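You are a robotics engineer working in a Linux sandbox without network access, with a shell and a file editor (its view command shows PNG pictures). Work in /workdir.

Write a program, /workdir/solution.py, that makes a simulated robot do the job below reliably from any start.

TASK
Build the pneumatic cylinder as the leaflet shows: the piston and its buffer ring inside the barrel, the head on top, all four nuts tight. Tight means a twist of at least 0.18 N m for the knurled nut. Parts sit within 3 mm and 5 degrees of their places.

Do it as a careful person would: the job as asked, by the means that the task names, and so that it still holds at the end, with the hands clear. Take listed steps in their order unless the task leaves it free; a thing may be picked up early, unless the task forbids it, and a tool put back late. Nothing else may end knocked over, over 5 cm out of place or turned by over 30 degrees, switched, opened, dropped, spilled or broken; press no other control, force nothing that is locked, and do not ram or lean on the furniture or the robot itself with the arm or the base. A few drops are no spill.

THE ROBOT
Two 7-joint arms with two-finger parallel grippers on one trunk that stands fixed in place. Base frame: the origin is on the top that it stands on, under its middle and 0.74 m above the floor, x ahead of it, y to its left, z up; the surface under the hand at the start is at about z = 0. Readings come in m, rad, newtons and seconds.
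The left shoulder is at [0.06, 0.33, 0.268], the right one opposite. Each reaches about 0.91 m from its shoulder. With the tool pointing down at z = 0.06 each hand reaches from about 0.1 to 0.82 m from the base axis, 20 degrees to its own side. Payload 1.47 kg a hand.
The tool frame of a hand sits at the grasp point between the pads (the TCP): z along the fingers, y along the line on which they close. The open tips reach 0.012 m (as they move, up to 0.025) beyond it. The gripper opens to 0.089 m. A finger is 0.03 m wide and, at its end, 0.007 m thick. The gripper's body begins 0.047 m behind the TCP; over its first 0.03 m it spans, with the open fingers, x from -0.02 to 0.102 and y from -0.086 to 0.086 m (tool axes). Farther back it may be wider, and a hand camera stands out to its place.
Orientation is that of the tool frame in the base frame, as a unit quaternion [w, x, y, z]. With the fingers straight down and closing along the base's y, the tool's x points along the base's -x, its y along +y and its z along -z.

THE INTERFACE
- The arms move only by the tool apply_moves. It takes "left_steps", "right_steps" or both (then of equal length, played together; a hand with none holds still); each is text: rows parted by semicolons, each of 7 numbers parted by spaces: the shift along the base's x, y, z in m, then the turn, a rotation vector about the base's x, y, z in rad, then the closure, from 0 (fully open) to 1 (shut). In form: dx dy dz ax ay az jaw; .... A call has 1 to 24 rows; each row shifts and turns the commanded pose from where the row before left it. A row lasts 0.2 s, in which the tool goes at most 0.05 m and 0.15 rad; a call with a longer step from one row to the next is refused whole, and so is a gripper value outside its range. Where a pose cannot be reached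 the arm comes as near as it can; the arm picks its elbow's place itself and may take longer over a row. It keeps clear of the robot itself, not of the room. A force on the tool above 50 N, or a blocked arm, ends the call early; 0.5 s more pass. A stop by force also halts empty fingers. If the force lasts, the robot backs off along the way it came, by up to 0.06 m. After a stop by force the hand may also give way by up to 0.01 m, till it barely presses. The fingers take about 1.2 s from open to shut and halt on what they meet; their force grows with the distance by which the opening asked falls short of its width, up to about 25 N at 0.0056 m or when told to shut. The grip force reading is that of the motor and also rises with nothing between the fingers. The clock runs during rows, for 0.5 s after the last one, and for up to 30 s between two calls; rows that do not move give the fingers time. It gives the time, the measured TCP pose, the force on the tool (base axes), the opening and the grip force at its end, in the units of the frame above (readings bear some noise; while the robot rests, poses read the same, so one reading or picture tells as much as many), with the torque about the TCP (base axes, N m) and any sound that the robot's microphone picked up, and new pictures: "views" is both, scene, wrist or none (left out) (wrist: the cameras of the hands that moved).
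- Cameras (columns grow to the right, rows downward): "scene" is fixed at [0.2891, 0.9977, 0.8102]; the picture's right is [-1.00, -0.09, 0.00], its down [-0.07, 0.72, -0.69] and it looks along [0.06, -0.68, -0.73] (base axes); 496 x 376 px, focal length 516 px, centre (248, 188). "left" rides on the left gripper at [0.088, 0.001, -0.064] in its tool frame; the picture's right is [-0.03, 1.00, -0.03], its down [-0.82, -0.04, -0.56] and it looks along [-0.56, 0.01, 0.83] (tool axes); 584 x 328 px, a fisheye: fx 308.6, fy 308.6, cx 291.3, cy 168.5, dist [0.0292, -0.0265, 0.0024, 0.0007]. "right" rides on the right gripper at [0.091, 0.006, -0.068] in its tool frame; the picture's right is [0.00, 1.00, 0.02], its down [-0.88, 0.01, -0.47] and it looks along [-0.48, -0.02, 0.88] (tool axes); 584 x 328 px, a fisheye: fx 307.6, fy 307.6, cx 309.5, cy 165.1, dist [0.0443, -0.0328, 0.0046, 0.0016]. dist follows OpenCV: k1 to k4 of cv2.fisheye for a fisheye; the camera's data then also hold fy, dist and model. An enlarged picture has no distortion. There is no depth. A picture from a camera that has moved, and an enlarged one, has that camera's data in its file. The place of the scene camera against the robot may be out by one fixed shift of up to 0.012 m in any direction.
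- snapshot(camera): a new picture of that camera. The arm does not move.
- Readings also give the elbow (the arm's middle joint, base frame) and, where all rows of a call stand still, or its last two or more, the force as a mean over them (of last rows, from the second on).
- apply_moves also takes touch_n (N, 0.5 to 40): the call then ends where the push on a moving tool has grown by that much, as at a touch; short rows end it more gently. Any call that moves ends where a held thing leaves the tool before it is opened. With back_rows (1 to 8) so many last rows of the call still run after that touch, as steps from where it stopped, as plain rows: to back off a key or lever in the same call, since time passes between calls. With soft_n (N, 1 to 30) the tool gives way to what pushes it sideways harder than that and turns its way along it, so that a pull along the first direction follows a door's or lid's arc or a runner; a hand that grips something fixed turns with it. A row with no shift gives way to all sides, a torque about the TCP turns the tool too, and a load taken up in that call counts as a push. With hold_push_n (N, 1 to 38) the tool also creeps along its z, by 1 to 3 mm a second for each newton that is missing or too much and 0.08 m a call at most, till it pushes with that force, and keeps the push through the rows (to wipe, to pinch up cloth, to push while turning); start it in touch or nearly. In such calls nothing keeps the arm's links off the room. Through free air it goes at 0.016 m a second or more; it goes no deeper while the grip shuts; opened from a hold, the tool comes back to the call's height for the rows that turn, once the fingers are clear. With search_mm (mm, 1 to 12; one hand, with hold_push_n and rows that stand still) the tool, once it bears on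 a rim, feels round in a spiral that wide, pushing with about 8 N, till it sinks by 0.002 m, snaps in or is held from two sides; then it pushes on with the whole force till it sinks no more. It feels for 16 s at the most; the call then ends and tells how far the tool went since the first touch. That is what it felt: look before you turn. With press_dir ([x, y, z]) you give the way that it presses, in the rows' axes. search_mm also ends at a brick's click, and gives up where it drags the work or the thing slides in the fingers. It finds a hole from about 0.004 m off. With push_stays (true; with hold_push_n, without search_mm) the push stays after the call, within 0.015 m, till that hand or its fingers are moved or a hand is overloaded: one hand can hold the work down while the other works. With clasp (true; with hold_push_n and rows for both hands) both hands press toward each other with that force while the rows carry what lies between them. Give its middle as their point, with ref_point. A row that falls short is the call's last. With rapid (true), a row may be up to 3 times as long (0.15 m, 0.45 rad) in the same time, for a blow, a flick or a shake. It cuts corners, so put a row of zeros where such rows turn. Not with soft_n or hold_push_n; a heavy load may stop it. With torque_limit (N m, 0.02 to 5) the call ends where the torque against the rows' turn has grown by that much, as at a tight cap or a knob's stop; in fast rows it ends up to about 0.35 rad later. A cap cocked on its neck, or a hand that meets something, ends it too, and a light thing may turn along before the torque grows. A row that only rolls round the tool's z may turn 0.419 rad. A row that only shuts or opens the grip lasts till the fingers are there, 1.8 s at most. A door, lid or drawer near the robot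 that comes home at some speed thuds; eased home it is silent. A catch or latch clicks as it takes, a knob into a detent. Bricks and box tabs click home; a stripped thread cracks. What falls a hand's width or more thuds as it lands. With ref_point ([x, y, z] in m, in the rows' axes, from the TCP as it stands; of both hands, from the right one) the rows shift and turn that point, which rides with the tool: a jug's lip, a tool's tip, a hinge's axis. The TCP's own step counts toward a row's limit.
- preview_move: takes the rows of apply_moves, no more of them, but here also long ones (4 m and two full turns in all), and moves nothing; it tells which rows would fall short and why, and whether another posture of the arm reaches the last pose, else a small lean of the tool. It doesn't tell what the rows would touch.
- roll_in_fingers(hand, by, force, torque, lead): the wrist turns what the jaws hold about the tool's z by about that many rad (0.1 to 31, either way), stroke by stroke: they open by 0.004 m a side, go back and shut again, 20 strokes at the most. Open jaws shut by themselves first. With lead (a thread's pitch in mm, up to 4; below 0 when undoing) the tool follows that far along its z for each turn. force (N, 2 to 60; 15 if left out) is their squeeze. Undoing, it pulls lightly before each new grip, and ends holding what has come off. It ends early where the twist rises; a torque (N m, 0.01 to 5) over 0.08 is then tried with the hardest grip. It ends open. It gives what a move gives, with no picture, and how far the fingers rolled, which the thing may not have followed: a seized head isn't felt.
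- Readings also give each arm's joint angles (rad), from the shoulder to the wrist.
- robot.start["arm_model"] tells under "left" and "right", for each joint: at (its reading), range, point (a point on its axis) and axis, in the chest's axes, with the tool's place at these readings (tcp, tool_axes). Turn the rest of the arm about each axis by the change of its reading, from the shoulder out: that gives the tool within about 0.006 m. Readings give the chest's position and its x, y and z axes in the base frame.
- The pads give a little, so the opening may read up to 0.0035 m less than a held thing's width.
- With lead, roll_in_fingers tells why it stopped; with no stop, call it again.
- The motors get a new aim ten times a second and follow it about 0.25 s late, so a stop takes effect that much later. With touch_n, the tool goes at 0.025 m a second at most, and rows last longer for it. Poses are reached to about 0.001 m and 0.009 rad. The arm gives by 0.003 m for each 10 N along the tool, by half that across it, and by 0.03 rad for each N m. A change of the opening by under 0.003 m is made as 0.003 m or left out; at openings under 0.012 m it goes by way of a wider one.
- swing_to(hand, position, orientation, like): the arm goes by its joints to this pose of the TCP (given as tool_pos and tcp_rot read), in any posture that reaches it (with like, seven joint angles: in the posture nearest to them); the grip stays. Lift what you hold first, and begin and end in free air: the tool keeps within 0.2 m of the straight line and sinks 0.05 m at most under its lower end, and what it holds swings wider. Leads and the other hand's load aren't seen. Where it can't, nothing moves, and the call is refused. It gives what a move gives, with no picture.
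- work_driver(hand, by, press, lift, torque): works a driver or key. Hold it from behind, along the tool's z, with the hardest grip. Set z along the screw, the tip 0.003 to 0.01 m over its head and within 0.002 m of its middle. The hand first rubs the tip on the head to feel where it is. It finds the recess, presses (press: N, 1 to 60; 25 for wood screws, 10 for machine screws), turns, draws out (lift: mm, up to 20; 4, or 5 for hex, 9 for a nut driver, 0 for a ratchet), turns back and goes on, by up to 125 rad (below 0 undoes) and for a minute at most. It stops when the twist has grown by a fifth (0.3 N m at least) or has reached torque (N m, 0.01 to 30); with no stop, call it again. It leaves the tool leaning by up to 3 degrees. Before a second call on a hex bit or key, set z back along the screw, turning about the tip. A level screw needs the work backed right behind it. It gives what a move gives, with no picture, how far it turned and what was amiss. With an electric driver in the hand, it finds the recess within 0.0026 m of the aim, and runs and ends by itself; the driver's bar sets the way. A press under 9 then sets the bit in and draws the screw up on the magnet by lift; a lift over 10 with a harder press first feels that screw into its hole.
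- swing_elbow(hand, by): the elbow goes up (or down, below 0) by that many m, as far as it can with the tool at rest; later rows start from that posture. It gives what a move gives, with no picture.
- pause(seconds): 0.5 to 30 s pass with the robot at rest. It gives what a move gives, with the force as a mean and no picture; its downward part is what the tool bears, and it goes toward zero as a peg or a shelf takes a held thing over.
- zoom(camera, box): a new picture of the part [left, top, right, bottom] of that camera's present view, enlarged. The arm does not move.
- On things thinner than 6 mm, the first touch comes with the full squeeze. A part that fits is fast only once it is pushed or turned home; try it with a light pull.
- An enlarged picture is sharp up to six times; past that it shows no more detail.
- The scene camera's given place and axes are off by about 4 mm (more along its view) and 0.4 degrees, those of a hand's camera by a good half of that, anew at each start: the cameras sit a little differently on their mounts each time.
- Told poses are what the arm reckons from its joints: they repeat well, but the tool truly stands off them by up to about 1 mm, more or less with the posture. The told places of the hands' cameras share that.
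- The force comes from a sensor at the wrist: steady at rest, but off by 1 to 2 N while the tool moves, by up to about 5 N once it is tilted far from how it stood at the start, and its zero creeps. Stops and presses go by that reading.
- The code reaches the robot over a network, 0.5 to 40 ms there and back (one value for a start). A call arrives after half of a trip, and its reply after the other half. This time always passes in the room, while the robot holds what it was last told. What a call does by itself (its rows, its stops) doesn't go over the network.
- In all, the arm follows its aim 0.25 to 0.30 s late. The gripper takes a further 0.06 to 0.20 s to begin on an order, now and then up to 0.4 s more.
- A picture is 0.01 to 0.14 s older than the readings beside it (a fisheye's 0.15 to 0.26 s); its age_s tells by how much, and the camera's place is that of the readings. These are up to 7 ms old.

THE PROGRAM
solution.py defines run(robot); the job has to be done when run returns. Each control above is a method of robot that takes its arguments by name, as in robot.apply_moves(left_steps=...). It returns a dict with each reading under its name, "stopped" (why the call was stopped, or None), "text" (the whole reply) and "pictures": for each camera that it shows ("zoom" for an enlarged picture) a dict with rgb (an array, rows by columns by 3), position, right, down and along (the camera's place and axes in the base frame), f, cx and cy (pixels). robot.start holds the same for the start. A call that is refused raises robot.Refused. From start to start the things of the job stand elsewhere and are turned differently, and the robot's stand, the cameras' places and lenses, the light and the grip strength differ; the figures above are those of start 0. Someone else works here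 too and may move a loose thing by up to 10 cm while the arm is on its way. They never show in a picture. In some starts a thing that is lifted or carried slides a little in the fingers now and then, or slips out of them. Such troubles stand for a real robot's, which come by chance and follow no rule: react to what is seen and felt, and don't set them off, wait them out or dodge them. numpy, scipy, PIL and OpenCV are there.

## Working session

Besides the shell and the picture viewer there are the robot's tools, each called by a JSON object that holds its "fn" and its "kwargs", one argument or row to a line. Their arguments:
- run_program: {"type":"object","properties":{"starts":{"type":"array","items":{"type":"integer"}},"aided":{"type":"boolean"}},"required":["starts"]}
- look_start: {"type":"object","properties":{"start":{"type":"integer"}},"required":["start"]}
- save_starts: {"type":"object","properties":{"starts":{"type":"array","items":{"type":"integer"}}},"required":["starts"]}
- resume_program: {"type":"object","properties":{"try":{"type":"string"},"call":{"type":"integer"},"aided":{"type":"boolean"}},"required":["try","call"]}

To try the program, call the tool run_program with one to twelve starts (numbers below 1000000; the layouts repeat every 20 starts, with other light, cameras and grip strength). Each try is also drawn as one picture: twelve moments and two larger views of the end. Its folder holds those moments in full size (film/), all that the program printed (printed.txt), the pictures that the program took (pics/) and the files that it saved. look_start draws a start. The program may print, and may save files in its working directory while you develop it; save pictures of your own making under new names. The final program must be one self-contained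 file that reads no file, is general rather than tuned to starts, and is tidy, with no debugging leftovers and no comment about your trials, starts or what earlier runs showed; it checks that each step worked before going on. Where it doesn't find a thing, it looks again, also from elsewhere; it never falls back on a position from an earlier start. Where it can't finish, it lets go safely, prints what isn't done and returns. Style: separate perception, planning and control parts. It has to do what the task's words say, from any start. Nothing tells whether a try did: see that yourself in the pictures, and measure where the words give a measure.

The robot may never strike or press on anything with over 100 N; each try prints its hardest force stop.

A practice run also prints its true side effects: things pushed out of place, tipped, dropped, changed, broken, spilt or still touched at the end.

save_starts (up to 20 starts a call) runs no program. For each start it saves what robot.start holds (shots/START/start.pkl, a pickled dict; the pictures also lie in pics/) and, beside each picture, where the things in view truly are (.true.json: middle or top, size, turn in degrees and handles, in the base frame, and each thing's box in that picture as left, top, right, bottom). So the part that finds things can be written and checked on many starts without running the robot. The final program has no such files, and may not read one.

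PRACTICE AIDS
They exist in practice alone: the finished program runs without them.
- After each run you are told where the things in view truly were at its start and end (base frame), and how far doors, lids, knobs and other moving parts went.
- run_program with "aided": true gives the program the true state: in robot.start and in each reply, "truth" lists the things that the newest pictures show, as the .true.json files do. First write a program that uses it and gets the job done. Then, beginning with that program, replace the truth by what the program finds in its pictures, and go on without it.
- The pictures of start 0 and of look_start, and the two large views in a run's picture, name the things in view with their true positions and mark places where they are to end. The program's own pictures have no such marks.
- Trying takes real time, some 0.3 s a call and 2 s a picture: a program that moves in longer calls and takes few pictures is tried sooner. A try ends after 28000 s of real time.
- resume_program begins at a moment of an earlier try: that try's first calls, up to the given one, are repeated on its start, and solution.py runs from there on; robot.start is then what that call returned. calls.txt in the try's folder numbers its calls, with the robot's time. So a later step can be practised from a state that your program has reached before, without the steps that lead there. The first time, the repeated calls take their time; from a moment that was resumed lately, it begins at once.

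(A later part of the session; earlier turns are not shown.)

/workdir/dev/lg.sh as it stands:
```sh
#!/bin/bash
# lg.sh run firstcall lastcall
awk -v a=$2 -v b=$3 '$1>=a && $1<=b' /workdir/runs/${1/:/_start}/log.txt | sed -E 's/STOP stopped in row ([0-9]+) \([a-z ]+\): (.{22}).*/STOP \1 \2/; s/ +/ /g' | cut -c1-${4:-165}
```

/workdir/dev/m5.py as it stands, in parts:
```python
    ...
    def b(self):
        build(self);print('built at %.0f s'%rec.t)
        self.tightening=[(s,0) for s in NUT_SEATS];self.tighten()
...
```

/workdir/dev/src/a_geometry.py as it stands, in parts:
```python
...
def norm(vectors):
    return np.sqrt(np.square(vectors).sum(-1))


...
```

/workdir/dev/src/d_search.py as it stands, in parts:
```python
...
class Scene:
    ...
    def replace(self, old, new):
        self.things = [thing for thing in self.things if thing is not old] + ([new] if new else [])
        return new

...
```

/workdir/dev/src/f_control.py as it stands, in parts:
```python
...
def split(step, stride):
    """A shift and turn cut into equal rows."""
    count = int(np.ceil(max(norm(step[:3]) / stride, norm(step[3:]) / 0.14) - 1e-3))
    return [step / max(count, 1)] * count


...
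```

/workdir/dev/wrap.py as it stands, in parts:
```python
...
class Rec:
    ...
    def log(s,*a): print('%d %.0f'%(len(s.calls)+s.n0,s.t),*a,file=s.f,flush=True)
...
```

```bash
cd /workdir/dev && export OMP_NUM_THREADS=1; cat > nuts.py <<'E'
"""nuts.py RUN [start nut]: how each nut truly turned"""
import sys,glob,pickle,numpy as np
for d in sorted(glob.glob('/workdir/runs/%s_start%s'%(sys.argv[1],sys.argv[2] if len(sys.argv)>2 else '*'))):
    R=pickle.load(open(d+'/rec.pkl','rb'));first=[m[0] for m in R['marks'] if m[1]=='tighten'][0]
    last=None;tot=np.zeros(4);peak=np.zeros(4);back=np.zeros(4);where=[0]*4;seq=[]
    for i,c in enumerate(R['calls']):
        n=i+1+R['first'];T=c['reply'].get('truth')
        if n<first or not T or c['name']!='apply_moves': continue
        N=[t for t in T if 'nut' in t['name']];B=[t for t in T if 'base' in t['name']]
        if len(N)<4 or not B: continue
        y=np.array([t['yaw']-B[0]['yaw'] for t in N])
        if last is not None:
            dy=(last-y+60)%360-60;tot+=dy;peak=np.maximum(peak,tot)
            for k in range(4):
                if peak[k]-tot[k]>back[k]: back[k]=peak[k]-tot[k];where[k]=n
            if len(sys.argv)>3 and abs(dy[int(sys.argv[3])])>1: seq.append('%d:%d(%s)'%(n,dy[int(sys.argv[3])],c['kw'].get('torque_limit','') and '%.2f'%c['kw']['torque_limit']))
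        last=y
    print(d[-7:],'total',tot,'back',back,where,*seq)
E
python nuts.py 033
```

```text
start10 total [584. 570. 654. 582.] back [10.  6.  1.  6.] [401, 384, 335, 413]
start13 total [561. 598. 580. 660.] back [15.  1.  9.  1.] [327, 412, 338, 412]
start16 total [1249. 1195. 1217. 1384.] back [21. 12. 23. 24.] [358, 411, 357, 361]
start17 total [693. 684. 688. 775.] back [2. 2. 1. 4.] [396, 623, 356, 484]
start18 total [1150. 1120. 1304. 1029.] back [15. 17. 10. 14.] [538, 558, 684, 532]
start19 total [681. 693. 646. 785.] back [1. 1. 1. 1.] [288, 288, 288, 303]
_start3 total [1175. 1111. 1157. 1264.] back [ 5.  7. 19. 25.] [361, 437, 361, 368]
_start9 total [1324. 1356. 1300. 1430.] back [17. 35. 18. 14.] [443, 478, 525, 405]
```

```bash
cd /workdir/dev && export OMP_NUM_THREADS=1; for k in 2 3; do python nuts.py 033 3 $k; done; python nuts.py 033 9 1;python nuts.py 033 18 2; bash lg.sh 033:3 352 362 150
```

```text
_start3 total [1175. 1111. 1157. 1264.] back [ 5.  7. 19. 25.] [361, 437, 361, 368] 305:86(0.12) 306:238(0.12) 307:237(0.12) 308:238(0.12) 309:115(0.12) 325:-2(0.12) 327:-2(0.12) 329:-3(0.12) 387:86(0.28) 388:130(0.12) 391:10(0.27) 394:6(0.26) 454:19(0.26) 457:3(0.25) 511:8(0.22) 514:2(0.22)
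_start3 total [1175. 1111. 1157. 1264.] back [ 5.  7. 19. 25.] [361, 437, 361, 368] 267:85(0.12) 268:240(0.12) 269:240(0.12) 270:240(0.12) 271:240(0.12) 272:238(0.12) 275:4(0.12) 278:2(0.12) 328:-2(0.12) 329:-2(0.12) 361:-4(0.12) 363:-3()
_start9 total [1324. 1356. 1300. 1430.] back [17. 35. 18. 14.] [443, 478, 525, 405] 385:86(0.12) 386:231(0.12) 387:238(0.12) 388:238(0.12) 389:239(0.12) 390:156(0.12) 400:-4() 401:-2() 524:87(0.28) 525:52(0.12) 528:33(0.27) 531:2(0.26) 591:26(0.26) 644:3(0.22)
start18 total [1150. 1120. 1304. 1029.] back [15. 17. 10. 14.] [538, 558, 684, 532] 364:86(0.12) 365:94(0.12) 366:95(0.12) 367:96(0.12) 368:95(0.12) 369:96(0.12) 370:95(0.12) 371:92(0.12) 372:96(0.12) 373:95(0.12) 374:95(0.12) 375:96(0.12) 376:95(0.12) 377:82(0.12) 380:3(0.12) 381:3(0.12)
352 717 mv r 1 d 0.0 0.0 0.0 -> 224.3 36.5 185.6 h2.814 p-0.004 j7 -1.72 F -0.7 0.3 0.3 T -0.01 g 32.9 
354 719 mv r 7 d -5.6 -77.6 0.3 -> 218.2 -40.8 186.0 h-3.138 p-0.002 j7 -2.16 F -1.1 0.2 0.4 T -0.01 g 32.9 
354 719 approach the nut: right cost 1.26 pitch 0.00
355 719 confirm base[221.3 -2.9 -1.8 y40.7 t0.0] moved -0.3 -0.3 -0.2 score 0.78
356 720 mv r 1 d 0.0 0.0 -18.3 -> 218.3 -40.8 167.5 h-3.138 p-0.000 j7 -2.16 F -1.0 0.0 0.6 T -0.01 g 32.9 
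357 722 mv r 8 d 0.0 0.0 -21.8 touch_n=4 -> 218.3 -40.5 145.9 h-3.138 p-0.002 j7 -2.15 F -0.9 0.3 0.6 T 0.0 g 32.9 
358 724 mv r 1 d 0.0 0.0 0.0 -> 218.3 -40.7 146.0 h-3.138 p-0.002 j7 -2.15 F -0.8 -0.7 0.7 T -0.01 g 26.4 
359 728 mv r 16 d 0.0 0.0 0.0 torque_limit=0.28 -> 219.4 -39.9 145.7 h1.646 p0.004 j7 -0.76 F 0.4 3.7 0.3 T 0.03 g 26.4 
360 733 mv r 17 d 0.0 0.0 0.0 torque_limit=0.12 -> 219.5 -40.8 145.4 h-1.011 p-0.000 j7 1.62 F 2.6 0.2 1.7 T 0.03 g 25.7 
361 740 mv r 23 d 0.0 0.0 1.1 torque_limit=0.12 -> 220.0 -41.0 146.2 h0.114 p0.004 j7 0.65 F -2.0 0.7 0.4 T -0.08 g 25.7 STOP 22 the torque grew by th
362 741 mv r 1 d 0.0 0.0 0.0 -> 220.1 -41.1 146.2 h0.114 p0.004 j7 0.65 F -1.2 0.3 0.3 T -0.01 g 31.7 
```

```bash
cd /workdir/dev && export OMP_NUM_THREADS=1; cat > /tmp/q5.py <<'E'
import sys,glob,pickle,numpy as np
R=pickle.load(open('/workdir/runs/%s/rec.pkl'%sys.argv[1].replace(':','_start'),'rb'));last=None;tot=0;o=[]
for i,c in enumerate(R['calls']):
    n=i+1+R['first'];T=c['reply'].get('truth')
    if not int(sys.argv[2])<=n<=int(sys.argv[3]) or not T or c['name']!='apply_moves': continue
    y=np.array([t['yaw'] for k in('nut','base','head') for t in T if k in t['name']])
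    if len(y)!=6: continue
    if last is not None:
        dy=(last-y+60)%360-60
        if dy.any(): o.append('%d t%.0f %s'%(n,c['reply']['t'],','.join('%d'%v if v else '' for v in dy)))
    last=y
print(' | '.join(o))
E
python /tmp/q5.py 033:3 270 400; bash lg.sh 033:3 270 281 130; python -c "
import pickle
R=pickle.load(open('/workdir/runs/033_start3/rec.pkl','rb'));print([t for t in R['calls'][400]['reply']['truth'] if 'nut' in t['name']][0])"
```

```text
271 t555 ,,,240,, | 272 t561 ,,,238,, | 275 t567 ,,,4,, | 278 t570 ,-1,,2,, | 288 t584 ,87,,,, | 289 t590 ,162,,,, | 292 t596 ,34,,-1,, | 295 t600 ,2,,,, | 296 t601 ,-1,,,, | 305 t614 ,,86,,, | 306 t620 ,,238,,, | 307 t626 ,,237,,, | 308 t632 ,,238,,, | 309 t638 ,,115,-1,, | 312 t643 ,,-1,-1,, | 316 t648 ,,,-1,, | 317 t649 ,,-1,,, | 318 t650 ,,-1,,, | 320 t652 ,,-1,-1,, | 323 t655 ,,-1,-1,, | 325 t660 86,,-2,-1,, | 326 t666 238,,-1,-1,, | 327 t673 237,,-2,-1,, | 328 t680 232,,-1,-2,, | 329 t688 184,,-3,-2,, | 335 t697 2,,-1,-1,, | 337 t699 -1,,,,, | 346 t709 -1,,-1,,, | 352 t717 -1,,,,, | 354 t719 ,,-1,,, | 359 t728 -1,86,,-1,, | 360 t733 ,233,-1,,, | 361 t740 ,173,,-3,1,1 | 362 t741 ,-1,,-1,, | 363 t743 ,-1,,-3,, | 364 t749 ,85,,-1,, | 365 t753 ,29,,,, | 368 t760 ,71,,-1,, | 369 t764 ,12,,,, | 372 t770 ,40,,,, | 374 t773 ,,,,-1, | 375 t776 ,4,,,, | 376 t777 ,-1,,,, | 386 t787 -1,,,,, | 387 t791 ,,86,,, | 388 t795 ,,130,,, | 391 t800 ,,10,,, | 394 t804 ,,6,,, | 395 t805 ,,-1,,,
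270 547 mv r 23 d 0.0 0.0 1.0 torque_limit=0.12 -> 225.5 37.3 146.7 h-1.015 p-0.000 j7 2.10 F 2.6 4.0 0.6 T 0.01 g 25.7 
271 555 mv r 23 d 0.0 0.0 0.0 torque_limit=0.12 -> 225.6 37.3 146.3 h-1.015 p-0.000 j7 2.09 F 2.6 3.1 0.2 T 0.01 g 25.7 
272 561 mv r 23 d 0.0 0.0 0.0 torque_limit=0.12 -> 225.8 36.8 146.4 h-0.993 p-0.003 j7 2.07 F -0.4 1.1 0.9 T -0.02 g 25.7 STOP 23 
273 563 mv r 1 d 0.0 0.0 0.0 -> 225.8 36.8 146.4 h-0.993 p-0.003 j7 2.07 F -0.6 0.4 0.6 T 0.0 g 30.7 
274 565 mv r 10 d 0.0 0.0 0.0 -> 226.0 37.1 146.7 h-3.136 p-0.002 j7 -2.03 F -0.5 0.7 0.2 T -0.01 g 30.7 
275 567 mv r 16 d 0.0 0.0 0.0 torque_limit=0.12 -> 226.2 37.6 146.5 h3.116 p-0.004 j7 -2.00 F 0.3 1.0 0.5 T -0.04 g 25.7 STOP 3 th
276 568 mv r 1 d 0.0 0.0 0.0 -> 226.1 37.6 146.4 h3.116 p-0.004 j7 -2.00 F -0.3 0.4 0.5 T -0.02 g 30.7 
277 568 mv r 1 d 0.0 0.0 0.0 -> 226.1 37.6 146.5 h3.142 p-0.004 j7 -2.02 F -0.7 0.5 0.4 T 0.0 g 30.7 
278 570 mv r 16 d 0.0 0.0 0.0 torque_limit=0.12 -> 226.2 37.6 146.5 h3.108 p-0.004 j7 -1.99 F -0.5 0.9 0.4 T -0.08 g 25.7 STOP 3 t
279 571 mv r 1 d 0.0 0.0 0.0 -> 226.1 37.6 146.5 h3.108 p-0.004 j7 -1.99 F -0.7 0.6 0.5 T -0.01 g 32.9 
280 572 mv r 3 d 0.0 0.0 39.2 -> 225.7 37.6 185.8 h3.108 p-0.004 j7 -2.00 F -0.4 0.2 0.5 T -0.01 g 32.9 
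280 572 > grip_nut 6
281 573 mv r 1 d 0.0 0.0 0.0 -> 225.7 37.7 185.7 h3.108 p-0.004 j7 -2.00 F -0.5 0.3 0.5 T -0.01 g 32.9 
{'name': 'knurled nut', 'centre': [0.261, -0.005, 0.116], 'size': [0.026, 0.026, 0.025], 'yaw': 15.0, 'tilt': 0, 'foot_top_z': [0.103, 0.129]}
```

```bash
cd /workdir/dev && export OMP_NUM_THREADS=1; cat > /tmp/q6.py <<'E'
import sys,glob,pickle,numpy as np
for d in sorted(glob.glob('/workdir/runs/%s_start*'%sys.argv[1])):
    R=pickle.load(open(d+'/rec.pkl','rb'));prev=None;D=[]
    for c in R['calls']:
        if c['name']!='apply_moves': continue
        r=c['reply'];lim=c['kw'].get('torque_limit',0)
        if lim>.19 and r['stopped']:
            h='left' if 'left_steps' in c['kw'] else 'right'
            f=lambda r:min([t for t in r['truth'] if 'nut' in t['name']],key=lambda t:np.linalg.norm(np.array(t['centre'])[:2]-r[h+'_tool_pos'][:2]))['yaw']
            D.append((lim,abs(np.degrees(r[h+'_joint angles'][6]-prev[h+'_joint angles'][6])),(f(prev)-f(r)+60)%360-60))
        prev=r
    D=np.array(D);s=D[D[:,2]<=2];m=D[D[:,2]>8]
    print(d[-7:],'still lo',np.sort(s[s[:,0]<.23,1]).round().astype(int),'hi',np.sort(s[s[:,0]>.23,1]).round().astype(int),'\n   moved',*['%d/%d'%(a,b) for _,a,b in m])
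E
python /tmp/q6.py 033
```

```text
start10 still lo [ 1  1  2  2  2 12 16] hi [ 1  2  3  3  4  6  7  9 16 17] 
   moved 43/34 61/52 35/37 15/10
start13 still lo [ 1  1  3  3 11 11 12 13] hi [ 1  2  3  4  4 11 11 12 12 13 13 13 25] 
   moved 62/49 56/55
start16 still lo [3 9 9] hi [10 10 12 13 14 21 22] 
   moved 73/84 37/21 17/19 66/64 23/26 40/32 33/32 7/11 23/13
start17 still lo [2 3 3 5 7 7] hi [ 7  7  7  8 12 14] 
   moved 62/69 70/74 38/38 40/42 5/9 24/15 27/15
start18 still lo [15 25 25] hi [25 26 29 30] 
   moved 23/12 52/44 39/25 32/25 43/28 14/10 12/14
start19 still lo [ 1  1  2  2  3  3  9 10] hi [2 2 2 2 2 3 3] 
   moved 30/36 72/75 46/50 4/10 11/14
_start3 still lo [6 7 7 8] hi [ 7  9 18 19] 
   moved 46/40 11/10 14/12 25/19 34/19 21/24 34/12
_start9 still lo [ 5 14 15 17 21] hi [ 4  8  8 15 17 17 21 24 28 29] 
   moved 81/33 31/13 47/26 18/13
```

```bash
cd /workdir/dev; for s in 17 3 16 18; do n=$(grep MISHAP ../runs/033_start$s/log.txt | head -1 | cut -d' ' -f1); echo "== $s"; bash lg.sh 033:$s $((n-6)) $((n+4)) 150 | grep -v '>  *recover'; done
```

```text
== 17
306 589 mv l 24 d 48.7 -443.4 -218.6 -> 308.1 76.2 201.2 h0.222 p0.039 j7 0.88 F -0.1 0.3 0.1 T 0.01 g 34.9 
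307 591 mv l 7 d -67.5 -40.1 -103.4 -> 240.6 36.7 97.5 h0.247 p0.000 j7 1.09 F -0.2 0.2 0.1 T 0.01 g 34.9 
307 591 approach the foot of the base: left cost 0.00 pitch 0.00
308 592 mv l 1 d 0.0 0.0 0.0 -> 240.7 36.7 97.4 h0.247 p0.000 j7 1.09 F 0.1 0.2 0.3 T 0.02 g 0.0 
309 597 mv l 12 d 23.2 -91.3 -64.1 touch_n=8 -> 263.7 -55.2 34.0 h0.245 p-0.002 j7 -1.39 F 0.5 1.9 -0.2 T -0.08 g 0.0 
310 598 mv l 1 d 0.0 0.0 0.0 -> 263.7 -54.8 33.8 h0.242 p0.005 j7 -1.40 F 0.5 2.0 -0.1 T -0.09 g 0.0 
311 601 mv l 11 d 0.0 0.0 -15.5 touch_n=4 -> 263.9 -55.0 20.7 h0.242 p0.005 j7 -1.44 F 0.3 2.2 0.6 T -0.07 g 0.0 STOP 11 the force on the tool 
311 601 MISHAP the fingers missed the foot of the base
312 602 mv r 1 d 0.0 0.0 0.0 -> 259.5 -519.4 418.9 h-0.001 p0.452 j7 -0.64 F 0.0 0.2 -1.0 T -0.02 g 49.6 
313 605 mv l 7 d -23.5 93.4 74.7 -> 240.2 39.0 95.2 h0.239 p-0.002 j7 1.12 F -0.1 0.0 0.0 T 0.01 g 0.0 
314 606 mv l 1 d 0.0 0.0 0.0 -> 240.2 39.0 95.1 h0.239 p-0.003 j7 1.12 F -0.2 0.1 0.2 T 0.01 g 49.3 
== 3
536 990 mv l 1 d 0.0 0.0 0.0 -> 345.5 105.5 90.9 h-0.863 p0.003 j7 -0.19 F 0.3 0.4 0.3 T 0.01 g 49.2 
536 990 > finish
538 995 mv l 18 d -106.4 -97.9 106.5 -> 239.3 7.2 197.0 h0.522 p-0.002 j7 1.42 F 0.3 0.4 0.3 T 0.01 g 49.2 
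538 995 approach a place from which to see the base: left cost 1.28 pitch 0.00
541 1000 mv l 16 d -7.5 -27.0 0.4 -> 231.1 -18.5 197.1 h-1.045 p0.001 j7 -0.02 F 0.2 0.3 0.3 T 0.0 g 49.2 
541 1000 approach a place from which to see the base: left cost 1.30 pitch 0.00
542 1000 confirm base[221.8 -0.2 -2.8 y41.1 t0.0] moved -0.0 2.2 -0.1 score 0.28
542 1000 MISHAP the base is not where it was
544 1000 recognise base[228.5 5.7 -3.0 y41.2 t0.0] score 0.79
544 1000 > finish
546 1003 mv l 8 d -2.6 4.2 0.3 -> 229.2 -14.6 197.4 h-1.565 p0.007 j7 -0.53 F 0.2 0.3 0.3 T 0.0 g 49.2 
546 1003 approach a place from which to see the base: left cost 1.10 pitch 0.00
== 16
511 954 mv l 12 d 20.4 -154.0 109.7 -> 340.2 -178.8 195.3 h0.520 p0.002 j7 1.57 F 0.0 0.5 -0.4 T -0.01 g 49.2 
511 954 approach a place from which to see the base: left cost 1.29 pitch 0.00
514 960 mv l 24 d -31.7 -17.9 -0.3 -> 309.6 -196.6 195.2 h-2.354 p0.001 j7 -1.13 F 0.1 0.4 -0.4 T -0.01 g 49.2 
515 962 mv l 4 d -2.9 -1.6 -0.0 -> 306.5 -197.8 195.3 h-2.618 p-0.001 j7 -1.37 F 0.2 0.3 -0.5 T -0.01 g 49.2 
515 962 approach a place from which to see the base: left cost 1.31 pitch 0.00
516 962 confirm base[321.4 -186.0 -6.1 y92.2 t0.0] moved -1.6 2.3 -0.7 score 0.24
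516 962 MISHAP the base is not where it was
518 962 recognise base[320.7 -174.2 -5.5 y93.0 t0.0] score 0.81
518 962 > finish
520 965 mv l 8 d 4.2 6.3 -0.3 -> 310.7 -191.1 195.3 h-2.093 p0.002 j7 -0.89 F -0.1 0.3 -0.5 T -0.01 g 49.2 
520 965 approach a place from which to see the base: left cost 1.11 pitch 0.00
== 18
213 365 mv l 1 d 0.0 1.0 -8.2 -> 140.4 42.2 185.6 h0.825 p-0.004 j7 1.91 F 0.1 0.3 -0.2 T 0.0 g 26.0 
214 368 mv l 17 d 0.0 0.0 -48.0 touch_n=4 -> 139.9 41.9 151.2 h0.825 p-0.003 j7 1.91 F 0.3 0.8 0.5 T 0.0 g 25.5 STOP 9 the force on the tool 
215 370 mv l 11 d 0.0 0.0 0.0 torque_limit=0.12 -> 139.9 42.0 151.3 h2.961 p-0.004 j7 -1.84 F -0.3 0.3 -0.1 T 0.0 g 25.5 
216 371 mv l 2 d 0.0 0.0 1.1 -> 140.0 42.0 152.4 h2.959 p-0.004 j7 -1.84 F 0.1 0.3 -0.5 T 0.0 g 25.5 
217 372 mv l 2 d 0.0 0.0 1.1 -> 140.0 42.1 153.5 h2.959 p-0.004 j7 -1.84 F 0.2 0.4 -0.6 T -0.01 g 25.5 
218 373 mv l 2 d 0.0 0.0 1.1 -> 140.1 41.8 154.3 h2.959 p-0.004 j7 -1.84 F 0.1 0.4 -0.5 T 0.0 g 25.5 
219 374 mv l 2 d 0.0 0.0 1.1 -> 139.8 41.9 156.3 h2.959 p-0.004 j7 -1.84 F 0.1 0.5 -0.5 T -0.01 g 25.5 
219 374 MISHAP the nut did not catch the thread
220 375 mv l 3 d 0.0 0.0 37.7 -> 139.8 42.1 193.9 h2.959 p-0.004 j7 -1.83 F 0.2 0.0 -0.4 T -0.01 g 25.5 
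222 375 recheck CHANGED nut[251.8 198.5 -2.8 y-0.1 t0.0] moved 4.2 2.1 -0.2
222 375 > fit 5
```

```bash
cd /workdir/runs; for s in 3 9 10 13 16 17 18 19; do echo "== $s"; grep -B1 "hold_push_n=18" 033_start$s/log.txt | grep -v '^--' | head -2 | sed -E 's/ +/ /g; s/hold_push.*True//; s/STOP stopped in row ([0-9]+).*/STOP \1/' | cut -c1-120; done; bash ../dev/lg.sh 033:17 300 326 130 | grep -E "confirm|approach"; python - <<'E'
import pickle
R=pickle.load(open('033_start17/rec.pkl','rb'))
for n in (300,311,314): print([(t['centre'],t['yaw']) for t in R['calls'][n-1]['reply'].get('truth',[]) if 'head' in t['name']])
E
```

```text
== 3
256 506 mv l 11 d 0.0 0.0 -14.0 touch_n=4 -> 271.4 40.8 22.6 h-0.863 p0.007 j7 -1.12 F 0.0 1.0 1.0 T 0.06 g 0.0 STOP 11
257 507 mv l 5 d 0.0 0.0 0.0  -> 271.6 40.8 22.3 h-0.863 p0.003 j7 -1.12 F -3.3 3.9 19.1 T 0.05 g 0.0 
== 9
303 572 mv l 11 d 0.0 0.0 -15.2 touch_n=4 -> 246.2 123.7 16.9 h-0.819 p0.003 j7 -1.27 F 0.7 0.8 0.3 T -0.02 g 0.0 STOP 9
304 574 mv l 5 d 0.0 0.0 0.0  -> 246.2 123.8 16.6 h-0.820 p0.003 j7 -1.27 F -1.6 4.8 17.7 T -0.02 g 0.0 
== 10
290 534 mv l 11 d 0.0 0.0 -15.5 touch_n=4 -> 384.6 206.3 20.6 h-0.055 p-0.003 j7 -1.14 F 1.9 -0.7 2.6 T -0.22 g 0.0 STOP
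291 535 mv l 5 d 0.0 0.0 0.0  -> 384.7 206.5 20.4 h-0.058 p-0.001 j7 -1.15 F -3.0 -0.1 17.7 T -0.2 g 0.0 
== 13
260 528 mv l 11 d 0.0 0.0 -15.5 touch_n=4 -> 254.9 -79.7 22.4 h-2.754 p-0.003 j7 -2.25 F -0.3 0.4 0.9 T 0.01 g 0.0 STOP 
261 530 mv l 5 d 0.0 0.0 0.0  -> 254.7 -79.6 22.1 h-2.756 p-0.005 j7 -2.25 F -2.0 6.3 19.0 T -0.02 g 0.0 
== 16
253 481 mv l 11 d 0.0 0.0 -15.0 touch_n=4 -> 322.1 -128.4 19.5 h0.023 p-0.003 j7 -1.17 F 0.0 0.1 -0.1 T -0.01 g 0.0 STOP
254 483 mv l 5 d 0.0 0.0 0.0  -> 322.8 -129.0 19.3 h0.019 p0.000 j7 -1.19 F -4.3 7.5 19.1 T -0.05 g 0.0 
== 17
328 634 mv l 11 d 0.0 0.0 -15.3 touch_n=4 -> 262.7 -54.6 20.6 h-2.892 p0.003 j7 -2.67 F 0.5 2.4 0.4 T -0.1 g 0.0 STOP 9
329 635 mv l 5 d 0.0 0.0 0.0  -> 262.6 -54.5 20.3 h-2.898 p-0.002 j7 -2.67 F -0.5 7.2 16.8 T -0.05 g 0.0 
== 18
352 639 mv l 11 d 0.0 0.0 -14.6 touch_n=4 -> 227.4 90.1 25.2 h-0.778 p0.002 j7 -1.24 F 1.0 1.1 0.7 T -0.01 g 0.0 STOP 9
353 641 mv l 5 d 0.0 0.0 0.0  -> 227.6 90.2 24.9 h-0.780 p0.003 j7 -1.25 F -0.5 4.2 16.6 T 0.03 g 0.0 
== 19
274 542 mv l 11 d 0.0 0.0 -15.4 touch_n=4 -> 201.8 -11.3 22.3 h-0.702 p-0.001 j7 -1.11 F 0.1 0.5 1.3 T 0.0 g 0.0 STOP 8
275 544 mv l 5 d 0.0 0.0 0.0  -> 201.9 -11.1 22.0 h-0.703 p0.000 j7 -1.12 F -3.2 5.4 18.7 T 0.03 g 0.0 
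301 576 approach a place from which to see the base: right cost 1.12 pitch 0.00
302 576 confirm base[280.1 -118.9 -2.0 y104.1 t0.0] moved 0.4 0.1 0.4 score 0.77
307 591 approach the foot of the base: left cost 0.00 pitch 0.00
318 610 approach a place from which to see the base: left cost 1.29 pitch 0.00
319 610 confirm base[279.3 -119.0 -3.7 y104.3 t0.0] moved -0.3 -0.8 0.0 score 0.73
324 622 approach the foot of the base: left cost 0.03 pitch 0.00
[([0.28, -0.12, 0.106], -76.0)]
[([0.28, -0.12, 0.106], -76.0)]
[([0.28, -0.12, 0.106], -76.0)]
```

```bash
cd /workdir/runs; python - <<'E'
import pickle,glob,numpy as np
for d in sorted(glob.glob('033_start*')):
    R=pickle.load(open(d+'/rec.pkl','rb'));C=R['calls']
    for i,c in enumerate(C):
        if c['kw'].get('hold_push_n')==18:
            h='left' if 'left_steps' in c['kw'] else 'right';z=lambda k:C[k]['reply'][h+'_tool_pos'][2]*1e3
            dz=sum(float(r.split()[2]) for r in C[i-1]['kw'][h+'_steps'].split(';'))*1e3
            st=[m[2] for m in R['marks'] if m[0]<=i][-1];b=[t for t in st['things'] if t[0]=='base'][0]
            T=[t for t in c['reply']['truth'] if 'base' in t['name']][0]
            print(d[4:],h,'above %.1f'%(z(i-1)-(z(i-2)+dz+7)),'basez %.1f bench %.1f true %.0f'%(b[1][0][2]*1e3,st['bench']*1e3,T['foot_top_z'][0]*1e3),'anchored %.1f'%(z(i-1)-(z(i-2)+dz+7)+(b[1][0][2]-st['bench'])*1e3));break
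E
```

```text
start10 left above -2.3 basez -4.4 bench -5.3 true -5 anchored -1.4
start13 left above -2.3 basez -2.5 bench -2.7 true -4 anchored -2.1
start16 left above -1.7 basez -5.4 bench -5.0 true -6 anchored -2.0
start17 left above -3.0 basez -3.7 bench -4.7 true -5 anchored -2.0
start18 left above -1.0 basez -0.8 bench -1.6 true 0 anchored -0.2
start19 left above -1.9 basez -2.9 bench -3.4 true -4 anchored -1.5
start3 left above -2.7 basez -1.7 bench -2.6 true -3 anchored -1.8
start9 left above -2.1 basez -8.1 bench -8.8 true -9 anchored -1.5
```

```bash
cd /workdir/runs; ls 033_start3 029_start8; grep -il "side effect\|turned back" */*.txt | head; tail -3 033_start3/calls.txt | cut -c1-200; python - <<'E'
import pickle
R=pickle.load(open('033_start3/rec.pkl','rb'))
print(R['calls'][360]['reply']['stopped']);print(R['calls'][274]['reply']['stopped'])
E
```

```text
029_start8:
calls.txt
film
film.png
log.txt
pics
printed.txt
rec.pkl
solution.py

033_start3:
calls.txt
film
film.png
log.txt
pics
printed.txt
rec.pkl
solution.py
608 1097.6 s apply_moves
609 1098.4 s preview_move
610 1103.0 s apply_moves
stopped in row 22 (right hand): the torque grew by the amount asked; the commanded pose is now the measured one
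stopped in row 3 (right hand): the torque grew by the amount asked; the commanded pose is now the measured one
```

```bash
cd /workdir/runs; python --version; python - <<'E'
import pickle,glob,numpy as np
for d in sorted(glob.glob('033_start*')):
    R=pickle.load(open(d+'/rec.pkl','rb'));C=R['calls'];o=[];cs=[]
    first=[m[0] for m in R['marks'] if m[1]=='tighten'][0]
    for i,c in enumerate(C):
        if c['kw'].get('torque_limit'):
            h='left' if 'left_steps' in c['kw'] else 'right'
            if i>first and C[i-2]['kw'].get('touch_n'): o.append(C[i-1]['reply'][h+'_torque'][2]-C[i-2]['reply'][h+'_torque'][2])
            if i<first and C[i-1]['kw'].get('touch_n'): cs.append('%.1f@%.1f'%(abs(c['reply'][h+'_joint angles'][6]-C[i-1]['reply'][h+'_joint angles'][6]),C[i-1]['reply'][h+'_tool_pos'][2]*1e3))
    sp=sum(bool(c['kw'].get('torque_limit') and c['reply']['stopped']) for c in C[:first])
    print(d[4:],np.percentile(o,[0,10,50,90,100]).round(2),*cs,'early stops',sp,open(d+'/log.txt').read().split('\n')[-2])
E
```

```text
Python 3.13.15
start10 [-0.09 -0.03 -0.01  0.04  0.08] 3.8@149.9 4.0@150.7 3.5@149.6 4.1@151.0 early stops 0 598 1005 END cpu 71 real 2401
start13 [-0.11 -0.02  0.    0.01  0.08] 3.3@150.6 3.6@150.4 3.7@151.1 3.4@150.7 early stops 0 571 1027 END cpu 67 real 2753
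start16 [-0.02 -0.01  0.    0.01  0.02] 4.0@134.7 3.5@134.3 3.5@134.9 3.9@133.5 early stops 0 582 1060 END cpu 67 real 2791
start17 [-0.03 -0.02  0.    0.01  0.03] 4.1@151.5 4.0@152.0 3.4@152.1 3.8@151.4 early stops 0 635 1147 END cpu 78 real 2710
start18 [-0.03 -0.02  0.    0.03  0.08] 3.7@149.9 3.8@151.2 3.4@150.1 4.0@149.8 3.9@150.1 early stops 0 688 1265 END cpu 82 real 2784
start19 [-0.06 -0.02  0.    0.01  0.03] 3.6@149.6 2.5@149.4 2.9@149.3 3.7@149.6 early stops 0 580 1017 END cpu 71 real 2360
start3 [-0.04 -0.02  0.    0.04  0.05] 3.9@147.2 4.0@147.4 4.1@146.3 3.6@147.2 early stops 0 610 1103 END cpu 71 real 2737
start9 [-0.04 -0.03 -0.    0.03  0.04] 4.1@144.7 2.5@145.6 3.7@144.6 3.3@144.7 early stops 0 721 1460 END cpu 75 real 3512
```

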